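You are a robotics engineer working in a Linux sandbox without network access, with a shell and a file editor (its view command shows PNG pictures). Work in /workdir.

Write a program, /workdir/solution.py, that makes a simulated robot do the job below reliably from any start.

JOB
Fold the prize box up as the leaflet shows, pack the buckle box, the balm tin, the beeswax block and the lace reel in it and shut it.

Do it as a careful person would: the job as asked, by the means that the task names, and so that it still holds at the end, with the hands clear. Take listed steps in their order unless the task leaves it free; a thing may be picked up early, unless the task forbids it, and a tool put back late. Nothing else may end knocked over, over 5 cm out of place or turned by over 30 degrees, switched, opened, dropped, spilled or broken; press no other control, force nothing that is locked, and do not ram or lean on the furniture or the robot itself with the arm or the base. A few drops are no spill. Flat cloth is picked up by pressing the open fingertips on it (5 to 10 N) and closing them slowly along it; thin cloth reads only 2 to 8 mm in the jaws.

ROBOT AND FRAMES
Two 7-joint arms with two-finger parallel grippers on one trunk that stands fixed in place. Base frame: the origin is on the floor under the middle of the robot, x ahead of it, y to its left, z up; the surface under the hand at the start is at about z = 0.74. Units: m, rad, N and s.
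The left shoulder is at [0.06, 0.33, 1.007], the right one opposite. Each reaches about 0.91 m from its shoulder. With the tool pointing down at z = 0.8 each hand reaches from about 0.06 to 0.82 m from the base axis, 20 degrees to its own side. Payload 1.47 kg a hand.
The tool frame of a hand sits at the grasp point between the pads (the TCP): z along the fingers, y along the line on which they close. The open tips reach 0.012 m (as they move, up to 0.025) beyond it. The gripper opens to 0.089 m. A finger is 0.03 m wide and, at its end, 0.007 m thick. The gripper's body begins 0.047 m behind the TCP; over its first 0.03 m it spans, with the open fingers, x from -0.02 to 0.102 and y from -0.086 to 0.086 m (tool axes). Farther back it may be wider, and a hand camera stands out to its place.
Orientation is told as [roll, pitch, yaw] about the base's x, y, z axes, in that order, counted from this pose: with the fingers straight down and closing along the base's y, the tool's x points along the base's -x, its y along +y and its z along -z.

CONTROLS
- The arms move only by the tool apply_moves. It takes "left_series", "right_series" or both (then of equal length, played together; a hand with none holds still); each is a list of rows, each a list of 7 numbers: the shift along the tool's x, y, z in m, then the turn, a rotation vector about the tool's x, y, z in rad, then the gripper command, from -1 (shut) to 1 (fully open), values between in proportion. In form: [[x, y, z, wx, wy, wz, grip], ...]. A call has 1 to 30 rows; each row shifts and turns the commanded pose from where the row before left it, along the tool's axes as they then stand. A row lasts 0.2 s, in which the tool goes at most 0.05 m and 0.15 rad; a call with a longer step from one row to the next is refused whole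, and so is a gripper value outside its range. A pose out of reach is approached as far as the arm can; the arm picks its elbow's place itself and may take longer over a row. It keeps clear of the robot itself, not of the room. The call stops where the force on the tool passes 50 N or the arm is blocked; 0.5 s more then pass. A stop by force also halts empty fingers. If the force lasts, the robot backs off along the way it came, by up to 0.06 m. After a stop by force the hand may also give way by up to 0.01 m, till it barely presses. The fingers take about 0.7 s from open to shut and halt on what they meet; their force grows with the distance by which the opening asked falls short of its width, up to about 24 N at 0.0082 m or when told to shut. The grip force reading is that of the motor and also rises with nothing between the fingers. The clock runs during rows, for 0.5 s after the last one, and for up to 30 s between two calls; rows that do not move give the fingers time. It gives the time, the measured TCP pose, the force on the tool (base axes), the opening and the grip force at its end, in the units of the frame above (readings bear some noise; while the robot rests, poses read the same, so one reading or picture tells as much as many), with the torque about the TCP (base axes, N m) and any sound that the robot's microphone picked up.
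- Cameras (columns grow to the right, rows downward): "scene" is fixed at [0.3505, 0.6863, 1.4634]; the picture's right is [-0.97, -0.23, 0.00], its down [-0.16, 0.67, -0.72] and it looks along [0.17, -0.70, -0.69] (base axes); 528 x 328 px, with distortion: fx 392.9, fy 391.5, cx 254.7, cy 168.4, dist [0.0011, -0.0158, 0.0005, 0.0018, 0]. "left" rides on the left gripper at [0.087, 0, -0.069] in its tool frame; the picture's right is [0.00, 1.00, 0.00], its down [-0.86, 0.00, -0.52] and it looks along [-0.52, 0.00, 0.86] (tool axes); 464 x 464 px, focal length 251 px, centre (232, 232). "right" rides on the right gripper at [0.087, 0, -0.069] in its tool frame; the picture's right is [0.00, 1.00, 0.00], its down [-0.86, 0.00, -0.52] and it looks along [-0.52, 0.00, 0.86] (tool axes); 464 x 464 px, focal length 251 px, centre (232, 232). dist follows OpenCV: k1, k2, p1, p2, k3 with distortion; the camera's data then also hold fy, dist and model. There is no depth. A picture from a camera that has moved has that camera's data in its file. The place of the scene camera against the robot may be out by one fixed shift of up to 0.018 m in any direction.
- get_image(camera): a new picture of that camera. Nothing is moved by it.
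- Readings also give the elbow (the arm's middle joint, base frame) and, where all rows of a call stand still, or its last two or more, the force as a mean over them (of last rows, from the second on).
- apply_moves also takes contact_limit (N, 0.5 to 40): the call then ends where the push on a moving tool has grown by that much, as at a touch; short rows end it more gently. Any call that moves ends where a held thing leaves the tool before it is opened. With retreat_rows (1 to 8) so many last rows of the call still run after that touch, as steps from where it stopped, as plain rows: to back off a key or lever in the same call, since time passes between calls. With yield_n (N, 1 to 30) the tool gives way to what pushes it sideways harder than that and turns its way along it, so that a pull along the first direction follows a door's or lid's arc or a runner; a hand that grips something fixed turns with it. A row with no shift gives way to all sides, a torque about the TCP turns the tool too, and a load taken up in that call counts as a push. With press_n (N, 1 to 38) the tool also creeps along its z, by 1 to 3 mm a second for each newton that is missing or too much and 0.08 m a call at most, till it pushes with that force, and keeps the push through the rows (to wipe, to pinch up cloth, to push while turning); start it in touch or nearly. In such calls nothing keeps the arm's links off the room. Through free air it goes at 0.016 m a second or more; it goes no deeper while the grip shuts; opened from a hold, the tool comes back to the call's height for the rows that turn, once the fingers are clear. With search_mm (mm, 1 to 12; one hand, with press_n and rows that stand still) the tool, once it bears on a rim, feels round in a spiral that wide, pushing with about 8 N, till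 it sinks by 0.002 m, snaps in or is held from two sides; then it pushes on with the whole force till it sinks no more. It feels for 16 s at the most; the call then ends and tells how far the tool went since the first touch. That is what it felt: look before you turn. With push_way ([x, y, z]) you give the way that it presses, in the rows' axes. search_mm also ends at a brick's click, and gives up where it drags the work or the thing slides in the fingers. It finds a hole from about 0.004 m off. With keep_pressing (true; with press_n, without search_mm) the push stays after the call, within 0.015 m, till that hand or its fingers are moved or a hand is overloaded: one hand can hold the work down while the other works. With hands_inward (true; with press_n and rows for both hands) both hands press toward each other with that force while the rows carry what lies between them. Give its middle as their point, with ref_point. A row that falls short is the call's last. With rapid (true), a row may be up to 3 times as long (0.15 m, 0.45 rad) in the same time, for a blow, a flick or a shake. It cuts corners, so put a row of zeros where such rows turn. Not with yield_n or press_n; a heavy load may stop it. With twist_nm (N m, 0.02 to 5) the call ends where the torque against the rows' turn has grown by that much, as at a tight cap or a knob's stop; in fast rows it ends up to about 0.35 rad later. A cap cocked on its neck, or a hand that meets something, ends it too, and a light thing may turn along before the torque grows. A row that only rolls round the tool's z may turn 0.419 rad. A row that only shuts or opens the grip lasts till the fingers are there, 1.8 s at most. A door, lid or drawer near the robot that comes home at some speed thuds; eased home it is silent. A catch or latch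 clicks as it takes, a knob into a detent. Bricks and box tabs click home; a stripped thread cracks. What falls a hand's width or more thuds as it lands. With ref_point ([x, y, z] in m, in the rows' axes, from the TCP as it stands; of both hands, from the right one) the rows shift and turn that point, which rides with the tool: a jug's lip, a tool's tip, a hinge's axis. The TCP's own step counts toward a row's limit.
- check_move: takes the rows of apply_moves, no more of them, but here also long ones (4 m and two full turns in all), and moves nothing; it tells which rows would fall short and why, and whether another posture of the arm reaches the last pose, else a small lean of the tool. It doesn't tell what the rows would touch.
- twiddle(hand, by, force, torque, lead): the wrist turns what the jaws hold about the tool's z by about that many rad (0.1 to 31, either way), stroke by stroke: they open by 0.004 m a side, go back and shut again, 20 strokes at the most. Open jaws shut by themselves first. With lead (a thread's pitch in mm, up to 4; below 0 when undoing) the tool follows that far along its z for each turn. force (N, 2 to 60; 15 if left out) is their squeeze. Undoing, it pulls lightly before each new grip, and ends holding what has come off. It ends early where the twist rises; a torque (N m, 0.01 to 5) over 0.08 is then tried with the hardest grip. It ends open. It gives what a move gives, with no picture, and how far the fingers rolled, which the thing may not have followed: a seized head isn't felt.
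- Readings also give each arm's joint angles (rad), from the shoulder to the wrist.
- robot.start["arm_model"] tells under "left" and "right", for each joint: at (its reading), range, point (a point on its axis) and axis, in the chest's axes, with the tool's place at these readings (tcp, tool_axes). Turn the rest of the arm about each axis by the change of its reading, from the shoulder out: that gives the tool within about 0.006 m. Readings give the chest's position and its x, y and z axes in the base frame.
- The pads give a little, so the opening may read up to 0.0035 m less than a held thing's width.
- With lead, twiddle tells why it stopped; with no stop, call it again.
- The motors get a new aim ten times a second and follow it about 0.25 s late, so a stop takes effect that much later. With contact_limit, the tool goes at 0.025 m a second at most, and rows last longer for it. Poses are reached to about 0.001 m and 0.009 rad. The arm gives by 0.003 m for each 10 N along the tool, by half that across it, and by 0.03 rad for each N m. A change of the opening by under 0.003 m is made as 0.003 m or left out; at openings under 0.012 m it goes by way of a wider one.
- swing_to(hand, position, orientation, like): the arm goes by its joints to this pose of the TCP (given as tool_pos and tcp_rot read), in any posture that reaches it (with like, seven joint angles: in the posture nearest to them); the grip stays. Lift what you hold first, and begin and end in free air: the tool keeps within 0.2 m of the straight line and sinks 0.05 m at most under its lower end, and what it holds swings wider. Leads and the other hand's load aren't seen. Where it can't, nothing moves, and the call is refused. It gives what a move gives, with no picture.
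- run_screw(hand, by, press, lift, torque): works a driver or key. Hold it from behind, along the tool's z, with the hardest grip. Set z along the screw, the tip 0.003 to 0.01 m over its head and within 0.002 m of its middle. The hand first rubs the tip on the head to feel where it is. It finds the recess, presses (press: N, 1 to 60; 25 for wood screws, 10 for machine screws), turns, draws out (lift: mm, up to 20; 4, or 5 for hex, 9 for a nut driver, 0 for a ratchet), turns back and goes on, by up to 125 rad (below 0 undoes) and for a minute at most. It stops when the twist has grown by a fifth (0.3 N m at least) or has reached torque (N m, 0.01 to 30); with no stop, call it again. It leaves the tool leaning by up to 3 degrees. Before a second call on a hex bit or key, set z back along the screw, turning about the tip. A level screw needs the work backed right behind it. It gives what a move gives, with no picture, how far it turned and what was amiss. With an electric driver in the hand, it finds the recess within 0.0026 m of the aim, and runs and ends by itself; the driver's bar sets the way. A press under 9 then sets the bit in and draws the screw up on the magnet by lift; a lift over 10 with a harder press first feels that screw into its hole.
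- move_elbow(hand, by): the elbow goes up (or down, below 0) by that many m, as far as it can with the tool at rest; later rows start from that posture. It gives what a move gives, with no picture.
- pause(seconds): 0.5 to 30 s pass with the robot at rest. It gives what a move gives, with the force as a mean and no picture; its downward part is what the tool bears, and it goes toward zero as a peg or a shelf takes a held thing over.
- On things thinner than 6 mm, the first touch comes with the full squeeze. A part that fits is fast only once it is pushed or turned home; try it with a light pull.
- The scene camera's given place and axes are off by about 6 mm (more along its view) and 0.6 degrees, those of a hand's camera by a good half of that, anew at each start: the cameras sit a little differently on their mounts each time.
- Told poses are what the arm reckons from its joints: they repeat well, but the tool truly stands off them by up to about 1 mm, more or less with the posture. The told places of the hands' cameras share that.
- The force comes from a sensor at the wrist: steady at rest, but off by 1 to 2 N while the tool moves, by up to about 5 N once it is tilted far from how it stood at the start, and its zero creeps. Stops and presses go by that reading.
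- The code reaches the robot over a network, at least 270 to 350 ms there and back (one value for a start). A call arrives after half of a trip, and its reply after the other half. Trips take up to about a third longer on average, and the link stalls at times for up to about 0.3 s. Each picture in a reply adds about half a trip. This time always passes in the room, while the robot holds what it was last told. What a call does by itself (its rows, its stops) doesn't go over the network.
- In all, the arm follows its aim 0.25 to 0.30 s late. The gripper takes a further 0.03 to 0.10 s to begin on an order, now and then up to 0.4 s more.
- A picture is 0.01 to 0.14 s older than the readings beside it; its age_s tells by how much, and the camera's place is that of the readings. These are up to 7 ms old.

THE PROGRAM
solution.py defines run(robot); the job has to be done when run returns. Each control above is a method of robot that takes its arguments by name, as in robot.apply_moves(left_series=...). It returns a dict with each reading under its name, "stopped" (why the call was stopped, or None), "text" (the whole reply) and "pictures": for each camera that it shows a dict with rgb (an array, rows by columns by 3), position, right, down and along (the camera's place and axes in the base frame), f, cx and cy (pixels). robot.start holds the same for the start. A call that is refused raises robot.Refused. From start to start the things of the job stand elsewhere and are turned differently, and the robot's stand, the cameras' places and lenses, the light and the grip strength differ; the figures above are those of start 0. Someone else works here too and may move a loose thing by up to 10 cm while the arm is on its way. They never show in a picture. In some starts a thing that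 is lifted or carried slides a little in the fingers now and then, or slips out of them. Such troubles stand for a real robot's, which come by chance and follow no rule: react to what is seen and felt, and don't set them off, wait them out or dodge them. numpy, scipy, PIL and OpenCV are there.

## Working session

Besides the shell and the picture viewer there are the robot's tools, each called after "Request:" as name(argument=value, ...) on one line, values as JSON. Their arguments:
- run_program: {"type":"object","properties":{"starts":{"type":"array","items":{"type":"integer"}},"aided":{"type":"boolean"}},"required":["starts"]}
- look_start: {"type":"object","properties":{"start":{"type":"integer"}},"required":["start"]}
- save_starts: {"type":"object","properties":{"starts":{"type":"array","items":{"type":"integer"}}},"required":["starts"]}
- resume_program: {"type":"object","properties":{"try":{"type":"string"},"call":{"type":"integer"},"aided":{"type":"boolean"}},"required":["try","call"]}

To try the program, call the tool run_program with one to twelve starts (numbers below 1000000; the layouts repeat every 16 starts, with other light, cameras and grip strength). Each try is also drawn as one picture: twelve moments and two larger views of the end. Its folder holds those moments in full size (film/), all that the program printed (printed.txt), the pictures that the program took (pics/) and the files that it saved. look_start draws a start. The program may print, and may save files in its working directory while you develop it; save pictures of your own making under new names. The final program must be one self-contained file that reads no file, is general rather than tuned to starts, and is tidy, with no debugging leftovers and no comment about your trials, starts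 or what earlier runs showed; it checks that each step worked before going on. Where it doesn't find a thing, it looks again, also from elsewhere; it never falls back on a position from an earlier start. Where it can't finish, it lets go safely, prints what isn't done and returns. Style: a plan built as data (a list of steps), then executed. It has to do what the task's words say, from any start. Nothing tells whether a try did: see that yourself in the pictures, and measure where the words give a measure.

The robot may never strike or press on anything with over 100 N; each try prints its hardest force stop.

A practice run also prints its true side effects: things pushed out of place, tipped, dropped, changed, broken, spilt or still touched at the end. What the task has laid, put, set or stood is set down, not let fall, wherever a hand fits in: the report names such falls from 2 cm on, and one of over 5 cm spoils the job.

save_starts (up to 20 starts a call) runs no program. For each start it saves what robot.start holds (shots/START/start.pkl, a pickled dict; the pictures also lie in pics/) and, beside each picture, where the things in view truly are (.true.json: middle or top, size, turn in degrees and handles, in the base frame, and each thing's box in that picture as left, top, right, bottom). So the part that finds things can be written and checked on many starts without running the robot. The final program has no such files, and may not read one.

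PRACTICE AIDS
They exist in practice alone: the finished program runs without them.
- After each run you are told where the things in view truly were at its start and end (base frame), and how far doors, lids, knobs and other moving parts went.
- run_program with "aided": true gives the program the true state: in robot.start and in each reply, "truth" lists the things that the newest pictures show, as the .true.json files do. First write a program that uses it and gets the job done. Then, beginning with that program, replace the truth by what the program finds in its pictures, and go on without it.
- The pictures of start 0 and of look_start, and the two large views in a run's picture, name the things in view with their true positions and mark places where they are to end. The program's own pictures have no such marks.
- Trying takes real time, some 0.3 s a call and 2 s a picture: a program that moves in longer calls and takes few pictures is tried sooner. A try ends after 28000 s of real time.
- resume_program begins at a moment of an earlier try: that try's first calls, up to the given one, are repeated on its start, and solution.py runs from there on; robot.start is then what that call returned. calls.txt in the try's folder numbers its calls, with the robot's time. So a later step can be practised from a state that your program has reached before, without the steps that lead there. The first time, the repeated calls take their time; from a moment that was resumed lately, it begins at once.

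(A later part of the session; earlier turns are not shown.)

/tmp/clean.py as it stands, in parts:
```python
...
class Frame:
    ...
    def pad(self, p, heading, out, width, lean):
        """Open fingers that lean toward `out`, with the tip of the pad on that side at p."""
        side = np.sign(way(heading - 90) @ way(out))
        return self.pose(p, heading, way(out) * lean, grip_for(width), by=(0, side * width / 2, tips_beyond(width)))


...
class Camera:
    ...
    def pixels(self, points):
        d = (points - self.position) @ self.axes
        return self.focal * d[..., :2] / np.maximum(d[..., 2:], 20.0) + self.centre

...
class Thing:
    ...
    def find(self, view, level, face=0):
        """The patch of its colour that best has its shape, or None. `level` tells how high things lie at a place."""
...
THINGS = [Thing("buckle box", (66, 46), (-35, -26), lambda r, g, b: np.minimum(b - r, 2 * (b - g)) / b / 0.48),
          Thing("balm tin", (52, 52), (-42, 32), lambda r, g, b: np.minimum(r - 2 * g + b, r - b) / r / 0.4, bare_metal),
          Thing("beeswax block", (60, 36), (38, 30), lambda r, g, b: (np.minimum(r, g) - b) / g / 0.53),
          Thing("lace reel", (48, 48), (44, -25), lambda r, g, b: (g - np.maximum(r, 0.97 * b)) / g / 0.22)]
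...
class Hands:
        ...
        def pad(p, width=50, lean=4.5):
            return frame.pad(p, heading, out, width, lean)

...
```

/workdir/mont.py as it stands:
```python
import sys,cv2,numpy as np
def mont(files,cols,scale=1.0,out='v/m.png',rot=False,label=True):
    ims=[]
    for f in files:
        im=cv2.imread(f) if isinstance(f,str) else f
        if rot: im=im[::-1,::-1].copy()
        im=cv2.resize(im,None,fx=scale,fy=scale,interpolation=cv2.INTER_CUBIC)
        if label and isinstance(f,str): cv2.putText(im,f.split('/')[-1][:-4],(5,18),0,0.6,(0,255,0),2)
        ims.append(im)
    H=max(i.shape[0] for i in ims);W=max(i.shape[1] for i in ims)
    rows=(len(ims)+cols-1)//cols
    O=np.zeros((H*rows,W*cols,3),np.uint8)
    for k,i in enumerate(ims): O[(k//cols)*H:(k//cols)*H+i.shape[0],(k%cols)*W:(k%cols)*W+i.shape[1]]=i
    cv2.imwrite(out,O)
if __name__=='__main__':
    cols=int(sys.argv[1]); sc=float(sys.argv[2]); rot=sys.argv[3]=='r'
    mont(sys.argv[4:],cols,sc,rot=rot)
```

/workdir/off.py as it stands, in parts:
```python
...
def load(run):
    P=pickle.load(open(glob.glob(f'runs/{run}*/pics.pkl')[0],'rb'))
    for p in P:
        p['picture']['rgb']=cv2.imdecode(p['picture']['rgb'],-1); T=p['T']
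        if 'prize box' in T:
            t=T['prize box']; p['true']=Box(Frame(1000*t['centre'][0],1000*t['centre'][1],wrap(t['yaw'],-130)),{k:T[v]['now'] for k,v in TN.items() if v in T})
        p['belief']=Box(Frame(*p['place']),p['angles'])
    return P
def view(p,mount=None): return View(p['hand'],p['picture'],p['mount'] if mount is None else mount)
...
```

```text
truly, at the start (base frame, m): prize box middle [0.475, -0.101, 0.741], turned -73.0 degrees; buckle box middle [0.593, 0.257, 0.762], turned -73.0 degrees; prize box inside top [0.477, -0.1, 0.743], turned -73.0 degrees; balm tin middle [0.488, 0.224, 0.762], turned -73.0 degrees; beeswax block middle [0.518, 0.129, 0.761], turned -73.0 degrees; lace reel middle [0.623, 0.162, 0.762], turned -73.0 degrees; small prize board middle [0.56, 0.194, 0.746], turned -73.0 degrees; prize box front wall middle [0.378, -0.131, 0.741], turned to -0.0 degrees (shut 90.0, open 0.0); prize box wall top middle [0.352, -0.139, 0.741], turned to -0.0 degrees (shut 90.0, open 0.0); prize box right front ear middle [0.412, -0.242, 0.741], turned to -0.0 degrees (shut 90.0, open 0.0); prize box right side middle [0.51, -0.212, 0.741], turned to 0.0 degrees (shut 90.0, open 0.0); prize box left back ear middle [0.537, 0.04, 0.741], turned to 0.0 degrees (shut 90.0, open 0.0); prize box inner wall middle [0.326, -0.147, 0.741], turned to -0.0 degrees (shut 90.0, open 0.0); prize box left lid wing middle [0.635, 0.06, 0.741], turned to 0.0 degrees (shut 90.0, open 0.0); prize box left side middle [0.441, 0.01, 0.741], turned to 0.0 degrees (shut 90.0, open 0.0); prize box back wall middle [0.572, -0.071, 0.741], turned to -0.0 degrees (shut 90.0, open 0.0)
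truly, at the end (base frame, m): prize box middle [0.444, -0.124, 0.741], turned 180.0 degrees; lace reel middle [0.401, -0.101, 0.753], turned -28.0 degrees; prize box back wall middle [0.444, -0.201, 0.766], turned to 87.2 degrees (shut 90.0, open 0.0); prize box lid middle [0.444, -0.131, 0.794], turned to 89.9 degrees (shut 90.0, open 0.0); prize box left side middle [0.536, -0.124, 0.766], turned to 89.2 degrees (shut 90.0, open 0.0); small prize board middle [0.56, 0.194, 0.746], turned -73.0 degrees; prize box right lid wing middle [0.358, -0.126, 0.776], turned to 93.1 degrees (shut 90.0, open 0.0); prize box right side middle [0.353, -0.123, 0.766], turned to 89.3 degrees (shut 90.0, open 0.0); prize box wall top middle [0.445, -0.05, 0.791], turned to 88.6 degrees (shut 90.0, open 0.0); prize box front wall middle [0.445, -0.047, 0.766], turned to 89.4 degrees (shut 90.0, open 0.0)
truly, parts that move: prize box front wall turns from 90 (shut) to 0 (open) degrees: -0 at the start, -0 to 90.8 on the way, 89.4 at the end; prize box wall top turns from 90 (shut) to 0 (open) degrees: -0 at the start, -1.3 to 98 on the way, 88.6 at the end; prize box right front ear turns from 90 (shut) to 0 (open) degrees: -0 at the start, -61 to 143 on the way, 89.6 at the end; prize box right side turns from 90 (shut) to 0 (open) degrees: 0 at the start, 0 to 155.3 on the way, 89.3 at the end; prize box left back ear turns from 90 (shut) to 0 (open) degrees: 0 at the start, -53.7 to 145.6 on the way, 89.4 at the end; prize box inner wall turns from 90 (shut) to 0 (open) degrees: -0 at the start, -1.9 to 107.8 on the way, 90.5 at the end; prize box left lid wing turns from 90 (shut) to 0 (open) degrees: 0 at the start, 0 to 152.9 on the way, 91.3 at the end; prize box left side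 turns from 90 (shut) to 0 (open) degrees: 0 at the start, 0 to 153.2 on the way, 89.2 at the end
   ! fold 572.8 stopped in row 4 (left hand): the held thing left the tool; the commanded pose is now the measured one
   ! pack 760.3 stopped in row 11 (left hand): the held thing left the tool; the commanded pose is now the measured one
pack the buckle box: stopped in row 11 (left hand): the held thing left the tool; the commanded pose is now the measured one
pack the buckle box: the buckle box is not between the fingers

start 114: the program ran to its end; ended at 922 s after 363 calls; force stops 1, the hardest at 50 N; side effects: none; picture: runs/072_start114/film.png
truly, at the start (base frame, m): prize box middle [0.481, -0.193, 0.741], turned -109.0 degrees; buckle box middle [0.438, 0.113, 0.762], turned 73.0 degrees; prize box inside top [0.483, -0.194, 0.743], turned -109.0 degrees; balm tin middle [0.543, 0.082, 0.762], turned 73.0 degrees; beeswax block middle [0.572, 0.177, 0.761], turned 73.0 degrees; lace reel middle [0.467, 0.209, 0.762], turned 73.0 degrees; prize box right back ear middle [0.539, -0.336, 0.741], turned to 0.0 degrees (shut 90.0, open 0.0); prize box back wall middle [0.577, -0.226, 0.741], turned to -0.0 degrees (shut 90.0, open 0.0); prize box right lid wing middle [0.636, -0.359, 0.741], turned to 0.0 degrees (shut 90.0, open 0.0); prize box lid middle [0.668, -0.258, 0.741], turned to 0.0 degrees (shut 90.0, open 0.0); prize box right side middle [0.443, -0.303, 0.741], turned to 0.0 degrees (shut 90.0, open 0.0); prize box left back ear middle [0.614, -0.117, 0.741], turned to 0.0 degrees (shut 90.0, open 0.0); prize box lid flap middle [0.754, -0.288, 0.741], turned to 0.0 degrees (shut 90.0, open 0.0); prize box left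 lid wing middle [0.705, -0.159, 0.741], turned to 0.0 degrees (shut 90.0, open 0.0); small prize board middle [0.5, 0.147, 0.746], turned 73.0 degrees; prize box left side middle [0.519, -0.084, 0.741], turned to 0.0 degrees (shut 90.0, open 0.0)
truly, at the end (base frame, m): lace reel middle [0.362, -0.164, 0.753], turned 117.0 degrees; prize box back wall middle [0.405, -0.266, 0.766], turned to 87.2 degrees (shut 90.0, open 0.0); prize box lid middle [0.406, -0.195, 0.794], turned to 89.9 degrees (shut 90.0, open 0.0); prize box left side middle [0.498, -0.189, 0.766], turned to 89.4 degrees (shut 90.0, open 0.0); small prize board middle [0.5, 0.147, 0.746], turned 73.0 degrees; prize box right lid wing middle [0.32, -0.191, 0.776], turned to 92.5 degrees (shut 90.0, open 0.0); prize box right side middle [0.314, -0.187, 0.766], turned to 89.6 degrees (shut 90.0, open 0.0); prize box lid flap middle [0.406, -0.123, 0.777], turned to 89.2 degrees (shut 90.0, open 0.0); prize box wall top middle [0.407, -0.115, 0.791], turned to 89.8 degrees (shut 90.0, open 0.0); prize box front wall middle [0.407, -0.111, 0.766], turned to 89.4 degrees (shut 90.0, open 0.0); blue t-shirt middle [0.632, -0.769, 0.772], its own corners (two of the hem, then the upper outer ends) [[0.711, -0.764, 0.741], [0.639, -0.773, 0.741], [0.583, -0.671, 0.741], [0.687, -0.846, 0.741]], the middle of its top edge [0.548, -0.747, 0.745], 20% lying open
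truly, parts that move: prize box right back ear turns from 90 (shut) to 0 (open) degrees: 0 at the start, -52.4 to 145.7 on the way, 89.4 at the end; prize box back wall turns from 90 (shut) to 0 (open) degrees: -0 at the start, -0.2 to 90.5 on the way, 87.2 at the end; prize box right lid wing turns from 90 (shut) to 0 (open) degrees: 0 at the start, 0 to 154.9 on the way, 92.5 at the end; prize box lid turns from 90 (shut) to 0 (open) degrees: 0 at the start, -2.9 to 89.9 on the way, 89.9 at the end; prize box right side turns from 90 (shut) to 0 (open) degrees: 0 at the start, 0 to 152.8 on the way, 89.6 at the end; prize box left back ear turns from 90 (shut) to 0 (open) degrees: 0 at the start, -62 to 146.3 on the way, 89.4 at the end; prize box lid flap turns from 90 (shut) to 0 (open) degrees: 0 at the start, 0 to 125.9 on the way, 89.2 at the end; prize box left lid wing turns from 90 (shut) to 0 (open) degrees: 0 at the start, 0 to 156.9 on the way, 93.8 at the end
   ! lock_front 385.4 stopped in row 2 (left hand): the force on the tool passed its limit at 50 N (the readings are from after the stop); the commanded pose is now the measured one

start 115: the program ran to its end; ended at 1118 s after 447 calls; force stops 0; side effects: pz wax was dropped, not set down; beeswax block was let fall 7 cm into its place; picture: runs/072_start115/film.png
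truly, at the start (base frame, m): prize box middle [0.57, -0.238, 0.741], turned -166.0 degrees; buckle box middle [0.661, 0.116, 0.762], turned -180.0 degrees; prize box inside top [0.571, -0.24, 0.743], turned -166.0 degrees; balm tin middle [0.661, 0.226, 0.762], turned -180.0 degrees; beeswax block middle [0.561, 0.226, 0.761], turned -180.0 degrees; lace reel middle [0.561, 0.116, 0.762], turned -180.0 degrees; prize box right front ear middle [0.433, -0.167, 0.741], turned to -0.0 degrees (shut 90.0, open 0.0); small prize board middle [0.611, 0.166, 0.746], turned -180.0 degrees; prize box inner wall middle [0.532, -0.086, 0.741], turned to -0.0 degrees (shut 90.0, open 0.0); prize box right side middle [0.458, -0.267, 0.741], turned to 0.0 degrees (shut 90.0, open 0.0); prize box wall top middle [0.538, -0.113, 0.741], turned to -0.0 degrees (shut 90.0, open 0.0); prize box front wall middle [0.545, -0.14, 0.741], turned to -0.0 degrees (shut 90.0, open 0.0); prize box right back ear middle [0.482, -0.364, 0.741], turned to 0.0 degrees (shut 90.0, open 0.0); prize box left front ear middle [0.658, -0.11, 0.741], turned to -0.0 degrees (shut 90.0, open 0.0)
truly, at the end (base frame, m): prize box middle [0.447, -0.151, 0.741], turned -180.0 degrees; buckle box middle [0.483, -0.123, 0.753], turned -180.0 degrees; beeswax block middle [0.548, 0.193, 0.761], turned 179.0 degrees; lace reel middle [0.561, 0.116, 0.762], turned -180.0 degrees; prize box lid flap middle [0.448, -0.377, 0.872], turned to 73.7 degrees (shut 90.0, open 0.0); prize box lid middle [0.448, -0.325, 0.812], turned to -0.4 degrees (shut 90.0, open 0.0); prize box right lid wing middle [0.362, -0.317, 0.829], turned to 93.5 degrees (shut 90.0, open 0.0); prize box left lid wing middle [0.534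, -0.317, 0.829], turned to 93.4 degrees (shut 90.0, open 0.0); small prize board middle [0.611, 0.166, 0.746], turned -180.0 degrees; prize box wall top middle [0.447, -0.077, 0.791], turned to 88.4 degrees (shut 90.0, open 0.0); prize box back wall middle [0.447, -0.247, 0.756], turned to 35.9 degrees (shut 90.0, open 0.0); prize box right back ear middle [0.383, -0.227, 0.766], turned to 84.5 degrees (shut 90.0, open 0.0); prize box left back ear middle [0.512, -0.226, 0.766], turned to 84.6 degrees (shut 90.0, open 0.0); prize box inner wall middle [0.447, -0.081, 0.767], turned to 90.7 degrees (shut 90.0, open 0.0); prize box right side middle [0.355, -0.151, 0.766], turned to 89.2 degrees (shut 90.0, open 0.0); prize box left side middle [0.539, -0.15, 0.766], turned to 89.2 degrees (shut 90.0, open 0.0)
truly, parts that move: prize box right front ear turns from 90 (shut) to 0 (open) degrees: -0 at the start, -54.5 to 142.1 on the way, 89.6 at the end; prize box inner wall turns from 90 (shut) to 0 (open) degrees: -0 at the start, -1.5 to 103.4 on the way, 90.7 at the end; prize box right side turns from 90 (shut) to 0 (open) degrees: 0 at the start, 0 to 153.4 on the way, 89.2 at the end; prize box wall top turns from 90 (shut) to 0 (open) degrees: -0 at the start, -1 to 98 on the way, 88.4 at the end; prize box front wall turns from 90 (shut) to 0 (open) degrees: -0 at the start, -0 to 90.6 on the way, 89.4 at the end; prize box right back ear turns from 90 (shut) to 0 (open) degrees: 0 at the start, -54.5 to 142.2 on the way, 84.5 at the end; prize box left front ear turns from 90 (shut) to 0 (open) degrees: -0 at the start, -58.4 to 147.7 on the way, 89.6 at the end; prize box right lid wing turns from 90 (shut) to 0 (open) degrees: 0 at the start, 0 to 156.3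 on the way, 93.5 at the end
   ! pack 868.8 stopped in row 5 (left hand): the held thing left the tool; the commanded pose is now the measured one
pack the beeswax block: stopped in row 5 (left hand): the held thing left the tool; the commanded pose is now the measured one
pack the beeswax block: the beeswax block has been moved
pack the beeswax block: the beeswax block has been moved
pack the beeswax block: the beeswax block has been moved
pack the beeswax block: the beeswax block has been moved
pack the beeswax block: the beeswax block has been moved
pack the beeswax block: the beeswax block has been moved
pack the beeswax block: the beeswax block has been moved
Not done: pack the beeswax block; pack the lace reel; shut the lid

start 117: the program ran to its end; ended at 936 s after 365 calls; force stops 0; side effects: none; picture: runs/072_start117/film.png
truly, at the start (base frame, m): prize box middle [0.469, -0.157, 0.741], turned -111.0 degrees; buckle box middle [0.633, 0.221, 0.762], turned -136.0 degrees; prize box inside top [0.47, -0.157, 0.743], turned -111.0 degrees; balm tin middle [0.556, 0.3, 0.762], turned -136.0 degrees; beeswax block middle [0.484, 0.23, 0.761], turned -136.0 degrees; lace reel middle [0.561, 0.151, 0.762], turned -136.0 degrees; small prize board middle [0.562, 0.222, 0.746], turned -136.0 degrees; prize box front wall middle [0.374, -0.121, 0.741], turned to -0.0 degrees (shut 90.0, open 0.0); prize box wall top middle [0.348, -0.111, 0.741], turned to -0.0 degrees (shut 90.0, open 0.0); prize box inner wall middle [0.322, -0.101, 0.741], turned to -0.0 degrees (shut 90.0, open 0.0); prize box left front ear middle [0.414, -0.012, 0.741], turned to -0.0 degrees (shut 90.0, open 0.0); prize box left side middle [0.509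, -0.048, 0.741], turned to 0.0 degrees (shut 90.0, open 0.0); prize box right front ear middle [0.332, -0.229, 0.741], turned to -0.0 degrees (shut 90.0, open 0.0); prize box right side middle [0.428, -0.265, 0.741], turned to 0.0 degrees (shut 90.0, open 0.0); prize box back wall middle [0.563, -0.192, 0.741], turned to -0.0 degrees (shut 90.0, open 0.0); prize box left back ear middle [0.604, -0.084, 0.741], turned to 0.0 degrees (shut 90.0, open 0.0)
truly, at the end (base frame, m): prize box middle [0.372, -0.128, 0.741], turned 180.0 degrees; lace reel middle [0.33, -0.106, 0.753], turned -91.0 degrees; prize box back wall middle [0.371, -0.206, 0.766], turned to 87.2 degrees (shut 90.0, open 0.0); prize box lid middle [0.372, -0.136, 0.795], turned to 89.4 degrees (shut 90.0, open 0.0); prize box left side middle [0.463, -0.129, 0.766], turned to 89.2 degrees (shut 90.0, open 0.0); prize box right lid wing middle [0.286, -0.131, 0.776], turned to 93.6 degrees (shut 90.0, open 0.0); prize box right side middle [0.28, -0.128, 0.766], turned to 89.4 degrees (shut 90.0, open 0.0); prize box wall top middle [0.372, -0.055, 0.791], turned to 89.1 degrees (shut 90.0, open 0.0); small prize board middle [0.562, 0.222, 0.746], turned -136.0 degrees; prize box front wall middle [0.372, -0.051, 0.766], turned to 89.4 degrees (shut 90.0, open 0.0)
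truly, parts that move: prize box front wall turns from 90 (shut) to 0 (open) degrees: -0 at the start, -0 to 90.7 on the way, 89.4 at the end; prize box wall top turns from 90 (shut) to 0 (open) degrees: -0 at the start, -0 to 98.1 on the way, 89.1 at the end; prize box inner wall turns from 90 (shut) to 0 (open) degrees: -0 at the start, -0 to 104.7 on the way, 90.1 at the end; prize box left front ear turns from 90 (shut) to 0 (open) degrees: -0 at the start, -50.5 to 145.8 on the way, 89.6 at the end; prize box left side turns from 90 (shut) to 0 (open) degrees: 0 at the start, 0 to 152.2 on the way, 89.2 at the end; prize box right front ear turns from 90 (shut) to 0 (open) degrees: -0 at the start, -52.4 to 144.9 on the way, 89.6 at the end; prize box right side turns from 90 (shut) to 0 (open) degrees: 0 at the start, 0 to 152.8 on the way, 89.4 at the end; prize box back wall turns from 90 (shut) to 0 (open) degrees: -0 at the start, -0 to 90.5 on the way, 87.2 at the end
  look 18 t=39 [ 397. -104.  -93.] s=0.55/1071 err(-2.7,-10.2,0.2)

start 118: the program ran to its end; ended at 1105 s after 428 calls; force stops 1, the hardest at 50 N; side effects: none; picture: runs/072_start118/film.png
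truly, at the start (base frame, m): prize box middle [0.367, -0.329, 0.741], turned -153.0 degrees; buckle box middle [0.571, 0.062, 0.762], turned -118.0 degrees; prize box inside top [0.368, -0.33, 0.743], turned -153.0 degrees; balm tin middle [0.474, 0.114, 0.762], turned -118.0 degrees; beeswax block middle [0.427, 0.026, 0.761], turned -118.0 degrees; lace reel middle [0.524, -0.026, 0.762], turned -118.0 degrees; small prize board middle [0.503, 0.042, 0.746], turned -118.0 degrees; prize box left back ear middle [0.516, -0.365, 0.741], turned to 0.0 degrees (shut 90.0, open 0.0); prize box back wall middle [0.414, -0.418, 0.741], turned to -0.0 degrees (shut 90.0, open 0.0); prize box left lid wing middle [0.553, -0.458, 0.741], turned to 0.0 degrees (shut 90.0, open 0.0); prize box lid middle [0.458, -0.504, 0.741], turned to 0.0 degrees (shut 90.0, open 0.0); prize box left side middle [0.47, -0.275, 0.741], turned to 0.0 degrees (shut 90.0, open 0.0); prize box right back ear middle [0.31, -0.471, 0.741], turned to 0.0 degrees (shut 90.0, open 0.0); prize box lid flap middle [0.5, -0.585, 0.741], turned to 0.0 degrees (shut 90.0, open 0.0); prize box right lid wing middle [0.365, -0.555, 0.741], turned to 0.0 degrees (shut 90.0, open 0.0); prize box right side middle [0.264, -0.382, 0.741], turned to 0.0 degrees (shut 90.0, open 0.0)
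truly, at the end (base frame, m): prize box middle [0.4, -0.189, 0.741], turned 164.0 degrees; lace reel middle [0.365, -0.152, 0.753], turned -90.0 degrees; prize box back wall middle [0.378, -0.263, 0.766], turned to 87.4 degrees (shut 90.0, open 0.0); prize box lid middle [0.398, -0.196, 0.791], turned to 92.3 degrees (shut 90.0, open 0.0); prize box left side middle [0.488, -0.214, 0.766], turned to 89.8 degrees (shut 90.0, open 0.0); small prize board middle [0.503, 0.042, 0.746], turned -118.0 degrees; prize box right lid wing middle [0.317, -0.168, 0.772], turned to 93.9 degrees (shut 90.0, open 0.0); prize box right side middle [0.312, -0.163, 0.766], turned to 89.2 degrees (shut 90.0, open 0.0); prize box wall top middle [0.421, -0.118, 0.791], turned to 86.8 degrees (shut 90.0, open 0.0); prize box inner wall middle [0.42, -0.122, 0.767], turned to 92.4 degrees (shut 90.0, open 0.0); prize box front wall middle [0.422, -0.115, 0.766], turned to 89.4 degrees (shut 90.0, open 0.0)
truly, parts that move: prize box left back ear turns from 90 (shut) to 0 (open) degrees: 0 at the start, -55.5 to 148.8 on the way, 89.4 at the end; prize box back wall turns from 90 (shut) to 0 (open) degrees: -0 at the start, -0 to 90.5 on the way, 87.4 at the end; prize box left lid wing turns from 90 (shut) to 0 (open) degrees: 0 at the start, 0 to 155 on the way, 92.6 at the end; prize box lid turns from 90 (shut) to 0 (open) degrees: 0 at the start, -2.6 to 92.3 on the way, 92.3 at the end; prize box left side turns from 90 (shut) to 0 (open) degrees: 0 at the start, 0 to 153.7 on the way, 89.8 at the end; prize box right back ear turns from 90 (shut) to 0 (open) degrees: 0 at the start, -61.1 to 140.5 on the way, 89.4 at the end; prize box lid flap turns from 90 (shut) to 0 (open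) degrees: 0 at the start, 0 to 125.7 on the way, 87.3 at the end; prize box right lid wing turns from 90 (shut) to 0 (open) degrees: 0 at the start, 0 to 157.2 on the way, 93.9 at the end
   ! fold 109.5 stopped in row 3 (left hand): the held thing left the tool; the commanded pose is now the measured one
   ! fold 118.2 stopped in row 10 (right hand): the force on the tool passed its limit at 50 N (the readings are from after the stop); the commanded pose is now the measured one
fold up the left side: stopped in row 10 (right hand): the force on the tool passed its limit at 50 N (the readings are from after the stop); the commanded pose is now the measured one
   ! fold 195.9 stopped in row 4 (left hand): the held thing left the tool; the commanded pose is now the measured one
shut the lid: not done yet
  look 425 t=1095 [ 397. -195. -197.] s=0.85/2811 err(0.9,6.5,-0.6) BW=98/87 LID=80/92 FL=67/87

start 119: the program ran to its end; ended at 879 s after 355 calls; force stops 0; side effects: none; picture: runs/072_start119/film.png
truly, at the start (base frame, m): prize box middle [0.453, -0.13, 0.741], turned -95.0 degrees; buckle box middle [0.713, 0.156, 0.762], turned -164.0 degrees; prize box inside top [0.455, -0.13, 0.743], turned -95.0 degrees; balm tin middle [0.683, 0.262, 0.762], turned -164.0 degrees; beeswax block middle [0.587, 0.235, 0.761], turned -164.0 degrees; lace reel middle [0.616, 0.129, 0.762], turned -164.0 degrees; prize box front wall middle [0.353, -0.121, 0.741], turned to -0.0 degrees (shut 90.0, open 0.0); prize box wall top middle [0.325, -0.119, 0.741], turned to -0.0 degrees (shut 90.0, open 0.0); prize box inner wall middle [0.298, -0.116, 0.741], turned to -0.0 degrees (shut 90.0, open 0.0); prize box left front ear middle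 [0.362, -0.005, 0.741], turned to -0.0 degrees (shut 90.0, open 0.0); prize box right front ear middle [0.341, -0.237, 0.741], turned to -0.0 degrees (shut 90.0, open 0.0); prize box left side middle [0.464, -0.015, 0.741], turned to 0.0 degrees (shut 90.0, open 0.0); prize box right side middle [0.443, -0.246, 0.741], turned to 0.0 degrees (shut 90.0, open 0.0); prize box back wall middle [0.554, -0.139, 0.741], turned to -0.0 degrees (shut 90.0, open 0.0); prize box left back ear middle [0.564, -0.024, 0.741], turned to 0.0 degrees (shut 90.0, open 0.0); prize box right back ear middle [0.543, -0.255, 0.741], turned to 0.0 degrees (shut 90.0, open 0.0)
truly, at the end (base frame, m): lace reel middle [0.401, -0.121, 0.753], turned -120.0 degrees; prize box back wall middle [0.442, -0.223, 0.766], turned to 87.2 degrees (shut 90.0, open 0.0); prize box lid middle [0.442, -0.152, 0.794], turned to 89.7 degrees (shut 90.0, open 0.0); prize box left side middle [0.534, -0.145, 0.766], turned to 89.2 degrees (shut 90.0, open 0.0); prize box right lid wing middle [0.357, -0.148, 0.776], turned to 94.1 degrees (shut 90.0, open 0.0); prize box right side middle [0.351, -0.144, 0.766], turned to 89.2 degrees (shut 90.0, open 0.0); prize box lid flap middle [0.443, -0.08, 0.778], turned to 89.3 degrees (shut 90.0, open 0.0); prize box wall top middle [0.443, -0.071, 0.791], turned to 88.2 degrees (shut 90.0, open 0.0); small prize board middle [0.651, 0.191, 0.746], turned -164.0 degrees; prize box front wall middle [0.443, -0.068, 0.766], turned to 89.4 degrees (shut 90.0, open 0.0); box leaflet middle [0.933, -0.289, 0.873], turned -106.0 degrees
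truly, parts that move: prize box front wall turns from 90 (shut) to 0 (open) degrees: -0 at the start, -0 to 90.8 on the way, 89.4 at the end; prize box wall top turns from 90 (shut) to 0 (open) degrees: -0 at the start, -0.9 to 98.2 on the way, 88.2 at the end; prize box inner wall turns from 90 (shut) to 0 (open) degrees: -0 at the start, -1.5 to 100.1 on the way, 90.9 at the end; prize box left front ear turns from 90 (shut) to 0 (open) degrees: -0 at the start, -57.8 to 144.4 on the way, 89.6 at the end; prize box right front ear turns from 90 (shut) to 0 (open) degrees: -0 at the start, -57.2 to 143.4 on the way, 89.6 at the end; prize box left side turns from 90 (shut) to 0 (open) degrees: 0 at the start, 0 to 154.4 on the way, 89.2 at the end; prize box right side turns from 90 (shut) to 0 (open) degrees: 0 at the start, 0 to 154.2 on the way, 89.2 at the end; prize box back wall turns from 90 (shut) to 0 (open) degrees: -0 at the start, -0 to 90.5 on the way, 87.2 at the end

start 120: the program ran to its end; ended at 958 s after 382 calls; force stops 0; side effects: none; picture: runs/072_start120/film.png
truly, at the start (base frame, m): prize box middle [0.566, -0.111, 0.741], turned -171.0 degrees; buckle box middle [0.703, 0.243, 0.762], turned -172.0 degrees; prize box inside top [0.566, -0.113, 0.743], turned -171.0 degrees; balm tin middle [0.688, 0.352, 0.762], turned -172.0 degrees; beeswax block middle [0.589, 0.338, 0.761], turned -172.0 degrees; lace reel middle [0.604, 0.229, 0.762], turned -172.0 degrees; prize box right front ear middle [0.436, -0.027, 0.741], turned to -0.0 degrees (shut 90.0, open 0.0); prize box right side middle [0.451, -0.129, 0.741], turned to 0.0 degrees (shut 90.0, open 0.0); prize box front wall middle [0.551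, -0.011, 0.741], turned to -0.0 degrees (shut 90.0, open 0.0); prize box wall top middle [0.547, 0.017, 0.741], turned to -0.0 degrees (shut 90.0, open 0.0); prize box inner wall middle [0.542, 0.044, 0.741], turned to -0.0 degrees (shut 90.0, open 0.0); prize box right back ear middle [0.467, -0.228, 0.741], turned to 0.0 degrees (shut 90.0, open 0.0); prize box back wall middle [0.582, -0.211, 0.741], turned to -0.0 degrees (shut 90.0, open 0.0); prize box left front ear middle [0.665, 0.008, 0.741], turned to -0.0 degrees (shut 90.0, open 0.0); prize box left side middle [0.681, -0.093, 0.741], turned to 0.0 degrees (shut 90.0, open 0.0); prize box right lid wing middle [0.492, -0.325, 0.741], turned to 0.0 degrees (shut 90.0, open 0.0)
truly, at the end (base frame, m): lace reel middle [0.45, -0.033, 0.753], turned -128.0 degrees; prize box back wall middle [0.493, -0.132, 0.766], turned to 87.2 degrees (shut 90.0, open 0.0); prize box lid middle [0.493, -0.061, 0.794], turned to 89.6 degrees (shut 90.0, open 0.0); prize box left side middle [0.585, -0.055, 0.766], turned to 89.2 degrees (shut 90.0, open 0.0); prize box right lid wing middle [0.407, -0.057, 0.776], turned to 93.3 degrees (shut 90.0, open 0.0); small prize board middle [0.647, 0.285, 0.746], turned -172.0 degrees; prize box right side middle [0.402, -0.053, 0.766], turned to 90.0 degrees (shut 90.0, open 0.0); prize box lid flap middle [0.494, 0.011, 0.778], turned to 89.4 degrees (shut 90.0, open 0.0); prize box wall top middle [0.494, 0.02, 0.791], turned to 87.1 degrees (shut 90.0, open 0.0); prize box front wall middle [0.494, 0.023, 0.766], turned to 89.4 degrees (shut 90.0, open 0.0); box leaflet middle [0.983, -0.076, 0.873], turned -87.0 degrees
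truly, parts that move: prize box right front ear turns from 90 (shut) to 0 (open) degrees: -0 at the start, -58.3 to 150.4 on the way, 89.6 at the end; prize box right side turns from 90 (shut) to 0 (open) degrees: 0 at the start, 0 to 154.5 on the way, 90 at the end; prize box front wall turns from 90 (shut) to 0 (open) degrees: -0 at the start, -0 to 90.8 on the way, 89.4 at the end; prize box wall top turns from 90 (shut) to 0 (open) degrees: -0 at the start, -0.1 to 97.9 on the way, 87.1 at the end; prize box inner wall turns from 90 (shut) to 0 (open) degrees: -0 at the start, -0.6 to 104.4 on the way, 92 at the end; prize box right back ear turns from 90 (shut) to 0 (open) degrees: 0 at the start, -58.3 to 150 on the way, 89.4 at the end; prize box back wall turns from 90 (shut) to 0 (open) degrees: -0 at the start, -0 to 90.5 on the way, 87.2 at the end; prize box left front ear turns from 90 (shut) to 0 (open) degrees: -0 at the start, -59.5 to 139.1 on the way, 89.6 at the end

start 121: the program ran to its end; ended at 1048 s after 396 calls; force stops 1, the hardest at 50 N; side effects: none; picture: runs/072_start121/film.png
truly, at the start (base frame, m): prize box middle [0.541, -0.158, 0.741], turned 159.0 degrees; buckle box middle [0.742, 0.161, 0.762], turned 126.0 degrees; prize box inside top [0.54, -0.159, 0.743], turned 159.0 degrees; balm tin middle [0.831, 0.226, 0.762], turned 126.0 degrees; beeswax block middle [0.772, 0.307, 0.761], turned 126.0 degrees; lace reel middle [0.683, 0.242, 0.762], turned 126.0 degrees; prize box right side middle [0.432, -0.117, 0.741], turned to 0.0 degrees (shut 90.0, open 0.0); prize box right front ear middle [0.469, -0.021, 0.741], turned to -0.0 degrees (shut 90.0, open 0.0); prize box right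 back ear middle [0.397, -0.211, 0.741], turned to 0.0 degrees (shut 90.0, open 0.0); prize box front wall middle [0.577, -0.063, 0.741], turned to -0.0 degrees (shut 90.0, open 0.0); prize box back wall middle [0.505, -0.252, 0.741], turned to -0.0 degrees (shut 90.0, open 0.0); prize box wall top middle [0.587, -0.037, 0.741], turned to -0.0 degrees (shut 90.0, open 0.0); prize box right lid wing middle [0.372, -0.308, 0.741], turned to 0.0 degrees (shut 90.0, open 0.0); prize box inner wall middle [0.596, -0.011, 0.741], turned to -0.0 degrees (shut 90.0, open 0.0); prize box lid middle [0.472, -0.342, 0.741], turned to -0.0 degrees (shut 90.0, open 0.0); prize box left side middle [0.65, -0.199, 0.741], turned to 0.0 degrees (shut 90.0, open 0.0)
truly, at the end (base frame, m): lace reel middle [0.45, -0.096, 0.753], turned 171.0 degrees; prize box back wall middle [0.494, -0.196, 0.766], turned to 87.1 degrees (shut 90.0, open 0.0); prize box lid middle [0.494, -0.126, 0.795], turned to 89.2 degrees (shut 90.0, open 0.0); prize box left side middle [0.586, -0.118, 0.766], turned to 89.1 degrees (shut 90.0, open 0.0); prize box right lid wing middle [0.409, -0.122, 0.777], turned to 93.9 degrees (shut 90.0, open 0.0); prize box right side middle [0.403, -0.119, 0.766], turned to 89.8 degrees (shut 90.0, open 0.0); prize box lid flap middle [0.494, -0.053, 0.779], turned to 89.7 degrees (shut 90.0, open 0.0); prize box wall top middle [0.494, -0.045, 0.791], turned to 84.6 degrees (shut 90.0, open 0.0); prize box front wall middle [0.494, -0.042, 0.766], turned to 89.4 degrees (shut 90.0, open 0.0); small prize board middle [0.753, 0.231, 0.746], turned 126.0 degrees
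truly, parts that move: prize box right side turns from 90 (shut) to 0 (open) degrees: 0 at the start, 0 to 154.3 on the way, 89.8 at the end; prize box right front ear turns from 90 (shut) to 0 (open) degrees: -0 at the start, -57.8 to 145.3 on the way, 89.6 at the end; prize box right back ear turns from 90 (shut) to 0 (open) degrees: 0 at the start, -57.7 to 147.6 on the way, 89.4 at the end; prize box front wall turns from 90 (shut) to 0 (open) degrees: -0 at the start, -0 to 90.7 on the way, 89.4 at the end; prize box back wall turns from 90 (shut) to 0 (open) degrees: -0 at the start, -0.2 to 90.5 on the way, 87.1 at the end; prize box wall top turns from 90 (shut) to 0 (open) degrees: -0 at the start, -0.7 to 97.9 on the way, 84.6 at the end; prize box right lid wing turns from 90 (shut) to 0 (open) degrees: 0 at the start, 0 to 157 on the way, 93.9 at the end; prize box inner wall turns from 90 (shut) to 0 (open) degrees: -0 at the start, -1.1 to 108.7 on the way, 94.5 at the end
roll the front over and lock its tabs: stopped in row 1 (left hand): the force on the tool passed its limit at 50 N (the readings are from after the stop); the commanded pose is now the measured one
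pack the beeswax block: the beeswax block is not between the fingers
  look 393 t=1038 [ 489. -127. -180.] s=0.87/2867 err(4.9,9.3,0.0) RBE=96/89 LBE=98/89 BW=108/87 LID=70/89 FL=65/90

start 122: the program ran to its end; ended at 944 s after 368 calls; force stops 0; side effects: none; picture: runs/072_start122/film.png
truly, at the start (base frame, m): prize box middle [0.48, -0.256, 0.741], turned -134.0 degrees; buckle box middle [0.504, 0.136, 0.762], turned -96.0 degrees; prize box inside top [0.482, -0.257, 0.743], turned -134.0 degrees; balm tin middle [0.394, 0.147, 0.762], turned -96.0 degrees; beeswax block middle [0.384, 0.047, 0.761], turned -96.0 degrees; lace reel middle [0.494, 0.036, 0.762], turned -96.0 degrees; small prize board middle [0.449, 0.091, 0.746], turned -96.0 degrees; prize box front wall middle [0.408, -0.186, 0.741], turned to -0.0 degrees (shut 90.0, open 0.0); prize box wall top middle [0.388, -0.166, 0.741], turned to -0.0 degrees (shut 90.0, open 0.0); prize box right front ear middle [0.326, -0.268, 0.741], turned to -0.0 degrees (shut 90.0, open 0.0); prize box inner wall middle [0.368, -0.147, 0.741], turned to -0.0 degrees (shut 90.0, open 0.0); prize box right side middle [0.399, -0.339, 0.741], turned to 0.0 degrees (shut 90.0, open 0.0); prize box left front ear middle [0.488, -0.102, 0.741], turned to -0.0 degrees (shut 90.0, open 0.0); prize box left side middle [0.561, -0.173, 0.741], turned to 0.0 degrees (shut 90.0, open 0.0); prize box back wall middle [0.553, -0.327, 0.741], turned to -0.0 degrees (shut 90.0, open 0.0); prize box right back ear middle [0.472, -0.41, 0.741], turned to 0.0 degrees (shut 90.0, open 0.0)
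truly, at the end (base frame, m): prize box middle [0.4, -0.183, 0.741], turned 180.0 degrees; lace reel middle [0.359, -0.161, 0.753], turned -51.0 degrees; prize box back wall middle [0.4, -0.261, 0.766], turned to 87.2 degrees (shut 90.0, open 0.0); prize box lid middle [0.4, -0.191, 0.795], turned to 89.5 degrees (shut 90.0, open 0.0); prize box left lid wing middle [0.486, -0.187, 0.776], turned to 93.1 degrees (shut 90.0, open 0.0); small prize board middle [0.449, 0.091, 0.746], turned -96.0 degrees; prize box left side middle [0.492, -0.184, 0.766], turned to 89.6 degrees (shut 90.0, open 0.0); prize box right lid wing middle [0.314, -0.186, 0.776], turned to 93.2 degrees (shut 90.0, open 0.0); prize box right side middle [0.308, -0.183, 0.766], turned to 89.2 degrees (shut 90.0, open 0.0); prize box wall top middle [0.4, -0.11, 0.791], turned to 87.6 degrees (shut 90.0, open 0.0); prize box front wall middle [0.4, -0.107, 0.766], turned to 89.4 degrees (shut 90.0, open 0.0); box leaflet middle [0.884, -0.286, 0.873], turned -84.0 degrees
truly, parts that move: prize box front wall turns from 90 (shut) to 0 (open) degrees: -0 at the start, -0 to 90.6 on the way, 89.4 at the end; prize box wall top turns from 90 (shut) to 0 (open) degrees: -0 at the start, -0 to 98 on the way, 87.6 at the end; prize box right front ear turns from 90 (shut) to 0 (open) degrees: -0 at the start, -52.1 to 144 on the way, 89.6 at the end; prize box inner wall turns from 90 (shut) to 0 (open) degrees: -0 at the start, -0 to 100.9 on the way, 91.6 at the end; prize box right side turns from 90 (shut) to 0 (open) degrees: 0 at the start, 0 to 152.7 on the way, 89.2 at the end; prize box left front ear turns from 90 (shut) to 0 (open) degrees: -0 at the start, -57.1 to 147 on the way, 89.6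 at the end; prize box left side turns from 90 (shut) to 0 (open) degrees: 0 at the start, 0 to 154.1 on the way, 89.6 at the end; prize box back wall turns from 90 (shut) to 0 (open) degrees: -0 at the start, -0 to 90.5 on the way, 87.2 at the end
```

```bash
cd /workdir && awk '/^\[13\]/{p=1} p' runs/072_start115/moves.txt | cut -c1-250 | head -70
```

```text
[13] pack the beeswax block (call 335) q45,-9,-20,127,-4,62,117 q1,-39,20,150,10,55,13
    true beeswax block [-114. -375.   21.] tilt 0 yaw -0
336 go t=852.9 L(-51,-385,150) e1 R(1,310,200) e1 box(1,2) -0/0 
337 unwind t=854.8 L(-51,-385,149) e0 box(1,2) -0/0 
339 pick t=857.2 L(-114,-376,80) e0 w88 box(1,2) -0/0 
    felt 1.4 12.0 452.0 0.0 60.0 84.0
341 pick t=862.2 L(-114,-376,42) e1 w84 box(1,2) -0/0 
342 pick t=864.3 L(-114,-375,12) e1 w84 box(1,2) -0/0 
    felt 0.8 2.2 -1.4 0.0
344 pick t=867.0 L(-114,-375,12) e1 w60 box(1,2) -0/0 
345 pack t=868.8 L(-71,-260,81) e313 w50 box(1,2) -0/0 stopped in row 5 (left hand): the held thing left the tool; the commanded pose is now the measured one
346 let_go t=870.5 L(-70,-260,90) e0 w50 R(1,310,200) e0 box(1,2) -0/0 
347 withdraw t=878.4 L(-1,-310,199) e1 w50 box(1,2) -0/0 
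348 withdraw t=879.7 R(1,310,200) e1 box(1,2) -0/0 
349 withdraw t=881.0 L(-1,-309,201) e1 w50 box(1,2) -0/0 
350 go t=883.6 L(-1,-310,200) e1 R(65,60,220) e1 box(1,2) -0/0 
  look 351 t=884 [ 448. -149. -180.] s=0.98/1105 err(-0.9,-1.7,0.2)
    true beeswax block [-101. -342.   21.] tilt 0 yaw -1
352 go t=889.0 L(-14,-287,150) e1 R(1,310,200) e1 box(1,2) -0/0 
354 go t=892.1 L(-41,-360,150) e1 R(1,311,200) e1 box(1,2) -0/0 
356 pick t=894.5 L(-101,-343,80) e1 w88 box(1,2) -0/0 
    felt 3.6 24.0 448.0 0.0 60.0 84.0
358 pick t=899.5 L(-101,-344,54) e0 w84 box(1,2) -0/0 
359 pick t=901.8 L(-102,-343,24) e0 w84 box(1,2) -0/0 
    felt 2.8 13.9 -1.0 0.0
361 let_go t=905.2 L(-102,-343,90) e1 w84 R(2,312,200) e1 box(1,2) -0/0 
362 withdraw t=914.0 L(-1,-310,200) e0 w84 box(1,2) -0/0 
363 unwind t=915.9 L(-1,-310,200) e0 w84 box(1,2) -0/0 
364 withdraw t=917.2 R(1,310,200) e0 box(1,2) -0/0 
365 withdraw t=918.5 L(-1,-309,200) e1 w84 box(1,2) -0/0 
366 go t=921.0 L(-1,-310,200) e0 R(64,60,219) e1 box(1,2) -0/0 
  look 367 t=921 [ 448. -149. -180.] s=0.97/1078 err(-0.9,-1.9,0.2)
    true beeswax block [-101. -342.   21.] tilt 0 yaw -1
368 go t=926.1 L(-40,-361,150) e1 R(1,310,200) e0 box(1,2) -0/0 
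370 pick t=928.4 L(-102,-343,80) e1 w88 box(1,2) -0/0 
    felt 3.6 24.0 448.0 0.0 60.0 84.0
372 pick t=933.2 L(-102,-344,54) e1 w84 box(1,2) -0/0 
373 pick t=935.6 L(-103,-344,24) e1 w84 box(1,2) -0/0 
    felt 2.8 13.6 -0.6 0.0
375 let_go t=939.0 L(-103,-343,90) e1 w84 R(1,310,200) e0 box(1,2) -0/0 
376 withdraw t=947.8 L(-2,-310,201) e1 w84 box(1,2) -0/0 
377 withdraw t=949.0 R(1,310,200) e0 box(1,2) -0/0 
378 withdraw t=950.4 L(-1,-309,200) e1 w84 box(1,2) -0/0 
379 go t=952.9 L(-1,-310,200) e1 R(63,60,219) e1 box(1,2) -0/0 
  look 380 t=953 [ 448. -149. -180.] s=0.96/1066 err(-0.9,-1.8,0.2)
    true beeswax block [-101. -342.   21.] tilt 0 yaw -1
381 go t=957.9 L(-41,-361,149) e1 R(1,310,200) e0 box(1,2) -0/0 
382 unwind t=959.8 L(-40,-361,149) e0 box(1,2) -0/0 
384 pick t=962.1 L(-103,-344,80) e1 w88 box(1,2) -0/0 
    felt 3.4 24.0 448.0 0.0 60.0 84.0
386 pick t=967.0 L(-102,-344,54) e0 w84 box(1,2) -0/0 
387 pick t=969.3 L(-102,-344,24) e1 w84 box(1,2) -0/0 
    felt 2.8 13.8 -1.0 0.0
389 let_go t=972.7 L(-102,-344,91) e1 w84 R(1,310,200) e0 box(1,2) -0/0 
390 withdraw t=981.5 L(-1,-309,200) e1 w84 box(1,2) -0/0 
391 withdraw t=982.8 R(1,310,200) e0 box(1,2) -0/0 
392 withdraw t=984.1 L(-1,-309,200) e1 w84 box(1,2) -0/0 
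393 go t=986.7 L(-1,-310,200) e1 R(64,60,219) e0 box(1,2) -0/0 
  look 394 t=987 [ 448. -149. -180.] s=0.98/1053 err(-0.9,-1.9,0.2)
    true beeswax block [-101. -342.   21.] tilt 0 yaw -1
395 go t=991.7 L(-40,-361,150) e0 R(1,310,200) e1 box(1,2) -0/0 
397 pick t=994.1 L(-102,-344,80) e1 w88 box(1,2) -0/0 
    felt 4.2 24.0 448.0 0.0 60.0 84.0
399 pick t=999.1 L(-102,-344,54) e0 w84 box(1,2) -0/0 
400 pick t=1001.2 L(-102,-344,24) e1 w84 box(1,2) -0/0 
    felt 2.8 13.5 -0.9 0.0
402 let_go t=1004.6 L(-103,-344,90) e1 w84 R(1,310,200) e0 box(1,2) -0/0 
403 withdraw t=1013.4 L(-1,-310,200) e0 w84 box(1,2) -0/0 
404 unwind t=1015.3 L(-1,-310,201) e0 w84 box(1,2) -0/0 
405 withdraw t=1016.6 R(1,310,200) e0 box(1,2) -0/0 
```

```bash
cd /workdir && cat off.py t45.py
```

```text
for f in ('motion','see','route','skills','job'): exec(open(f'src/{f}.py').read())
import pickle,glob,time,sys
from mont import mont
np.set_printoptions(precision=1,suppress=True,linewidth=200)
SH={'right side':'RS','left side':'LS','right front ear':'RFE','left front ear':'LFE','right back ear':'RBE','left back ear':'LBE','front wall':'FW','wall top':'WT','inner wall':'IW','back wall':'BW','lid':'LID','flap':'FL','right wing':'RW','left wing':'LW'}
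TN={k:'prize box '+{'flap':'lid flap','right wing':'right lid wing','left wing':'left lid wing'}.get(k,k) for k in SH}
def load(run):
    P=pickle.load(open(glob.glob(f'runs/{run}*/pics.pkl')[0],'rb'))
    for p in P:
        p['picture']['rgb']=cv2.imdecode(p['picture']['rgb'],-1); T=p['T']
        if 'prize box' in T:
            t=T['prize box']; p['true']=Box(Frame(1000*t['centre'][0],1000*t['centre'][1],wrap(t['yaw'],-130)),{k:T[v]['now'] for k,v in TN.items() if v in T})
        p['belief']=Box(Frame(*p['place']),p['angles'])
    return P
def view(p,mount=None): return View(p['hand'],p['picture'],p['mount'] if mount is None else mount)
def draw(v,box,what='rgb',k=2,crop=None):
    im=v.rgb[...,::-1] if what=='rgb' else np.dstack([np.clip((v.shade+0.9)/1.2,0,1)*255]*3)
    im=cv2.resize(im.astype(np.uint8),None,fx=k,fy=k,interpolation=cv2.INTER_CUBIC)
    if box is not None:
        for x,y in box.visible(v)[2]: cv2.circle(im,(int((x+.5)*k*16-8),int((y+.5)*k*16-8)),14,(0,0,255),-1,cv2.LINE_AA,4)
    return im[crop[0]*k:crop[1]*k] if crop else im
exec(open('off.py').read())
ims=[]
for s in sys.argv[2:]:
    run=sys.argv[1]+'_start'+s; A=load(run); name=A[-1]['step'][9:]; th=[t for t in THINGS if t.name==name][0]
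    P=[p for p in A if p['step']==A[-1]['step']]
    t=P[-1]['T'][name]; c=1000*np.array(t['centre']); print(s,name,P[-1]['true'].frame.local(c).round(),t['tilt'],t['yaw'])
    got={}
    for p in P[::-1]:
        v=view(p); px=v.camera.pixels(c); k=p['by'][1]
        if 10<px[0]<454 and 10<px[1]<380 and k not in got and np.linalg.norm(1000*np.array(p['T'][name]['centre'])-c)<3:
            x,y=px.round().astype(int); got[k]=1
            im=cv2.resize(np.pad(v.rgb.clip(0,255).astype(np.uint8)[...,::-1],((60,60),(60,60),(0,0)))[y:y+120,x:x+120],None,fx=2,fy=2,interpolation=cv2.INTER_CUBIC)
            cv2.putText(im,s+' '+k,(5,18),0,0.6,(0,255,0),2); ims.append(im)
            f=lambda q:q and f"({q.miss:.1f} {np.linalg.norm(q.place[:2]-c[:2]):.0f}mm)"
            print('    ',k,[f(th.find(v,lambda q:max(c[2]-750,0),i)) for i in range(len(th.colours))],*map(f,th.blots(v)),v.rgb[y-6:y+6,x-6:x+6].mean((0,1)))
mont(ims,6)
```

```bash
cd /workdir && cat > t53.py <<'EOF'
exec(open('off.py').read())
A=load('072_start115'); th=THINGS[2]; P=[p for p in A if p['step']=='pack the '+th.name and p['by'][1] in('seek','pick')]
ims=[]
for p in P[:7]:
    v=view(p); c=1000*np.array(p['T'][th.name]['centre']); print(p['n'],p['by'][1],c,v.camera.position)
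    for h in (0,6,12,18,24,30):
        s=th.find(v,lambda q:h); print('    ',h,s and (round(s.miss,1),(s.place-c)[:2],s.yaw))
    x,y=v.camera.pixels(c).round().astype(int)
    ims.append(cv2.resize(np.pad(v.rgb.clip(0,255).astype(np.uint8)[...,::-1],((110,110),(110,110),(0,0)))[y:y+220,x:x+220],None,fx=1.5,fy=1.5))
mont(ims,4)
EOF
python t53.py
```

```text
338 seek [561. 226. 761.] [558.3 223.5 999.3]
     0 (np.float64(0.7), array([0.4, 1.5]), 1.0)
     6 (np.float64(0.6), array([0.3, 1.4]), 1.0)
     12 (np.float64(0.7), array([0.1, 1.2]), 2.0)
     18 (np.float64(0.8), array([-0. ,  1.1]), 178.0)
     24 (np.float64(1.0), array([-0.1,  1. ]), 178.0)
     30 (np.float64(1.3), array([-0.2,  0.9]), 178.0)
340 pick [561. 226. 761.] [643.9 210.4 912.4]
     0 (np.float64(0.7), array([-5.4,  2.1]), 2.0)
     6 (np.float64(0.6), array([-1.9,  1.3]), 2.0)
     12 (np.float64(0.7), array([1.4, 0.7]), 2.0)
     18 (np.float64(1.2), array([4.9, 0. ]), 2.0)
     24 (np.float64(1.7), array([ 8.4, -0.7]), 2.0)
     30 (np.float64(2.3), array([11.9, -1.4]), 2.0)
343 pick [561. 226. 761.] [557.7 311.9 845.5]
     0 (np.float64(1.6), array([-1.1, -9.6]), 1.0)
     6 (np.float64(0.7), array([-1.3, -3. ]), 1.0)
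     12 (np.float64(0.8), array([-1.4,  3.3]), 1.0)
     18 (np.float64(1.8), array([-1.5, 10.1]), 1.0)
     24 (np.float64(2.9), array([-1.7, 16.8]), 1.0)
     30 None
353 seek [548. 193. 761.] [516.4 112.  999.4]
     0 (np.float64(0.7), array([2.1, 4.9]), 178.0)
     6 (np.float64(0.7), array([1.1, 2.7]), 178.0)
     12 (np.float64(0.6), array([0.2, 0.5]), 178.0)
     18 (np.float64(0.7), array([-0.6, -1.6]), 178.0)
     24 (np.float64(1.0), array([-1.5, -3.7]), 178.0)
     30 (np.float64(1.3), array([-2.3, -5.9]), 178.0)
355 seek [548. 193. 761.] [546.5 194.2 999.7]
     0 (np.float64(0.7), array([0.4, 2. ]), 178.0)
     6 (np.float64(0.6), array([0.3, 2. ]), 178.0)
     12 (np.float64(0.6), array([0.4, 1.8]), 178.0)
     18 (np.float64(0.7), array([0.3, 1.8]), 178.0)
     24 (np.float64(0.9), array([0.3, 1.8]), 178.0)
     30 (np.float64(1.3), array([0.2, 1.8]), 178.0)
357 pick [548. 193. 761.] [630.4 172.6 913.1]
     0 (np.float64(4.9), array([-6.6,  3. ]), 2.0)
     6 (np.float64(3.7), array([-10.8,   5.5]), 173.0)
     12 (np.float64(3.0), array([-7. ,  4.4]), 173.0)
     18 (np.float64(2.4), array([-3.2,  3.3]), 173.0)
     24 (np.float64(1.9), array([0.6, 2.3]), 172.0)
     30 (np.float64(1.6), array([4.4, 1.2]), 172.0)
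360 pick [548. 193. 761.] [551.3 280.3 856.5]
     0 (np.float64(1.5), array([-1.4, -7.9]), 179.0)
     6 (np.float64(0.8), array([-1.2, -2. ]), 179.0)
     12 (np.float64(1.1), array([-0.9,  3.8]), 179.0)
     18 (np.float64(1.9), array([-0.6,  9.7]), 179.0)
     24 (np.float64(2.8), array([-0.3, 15.7]), 179.0)
     30 (np.float64(3.8), array([ 0.1, 21.7]), 179.0)
```

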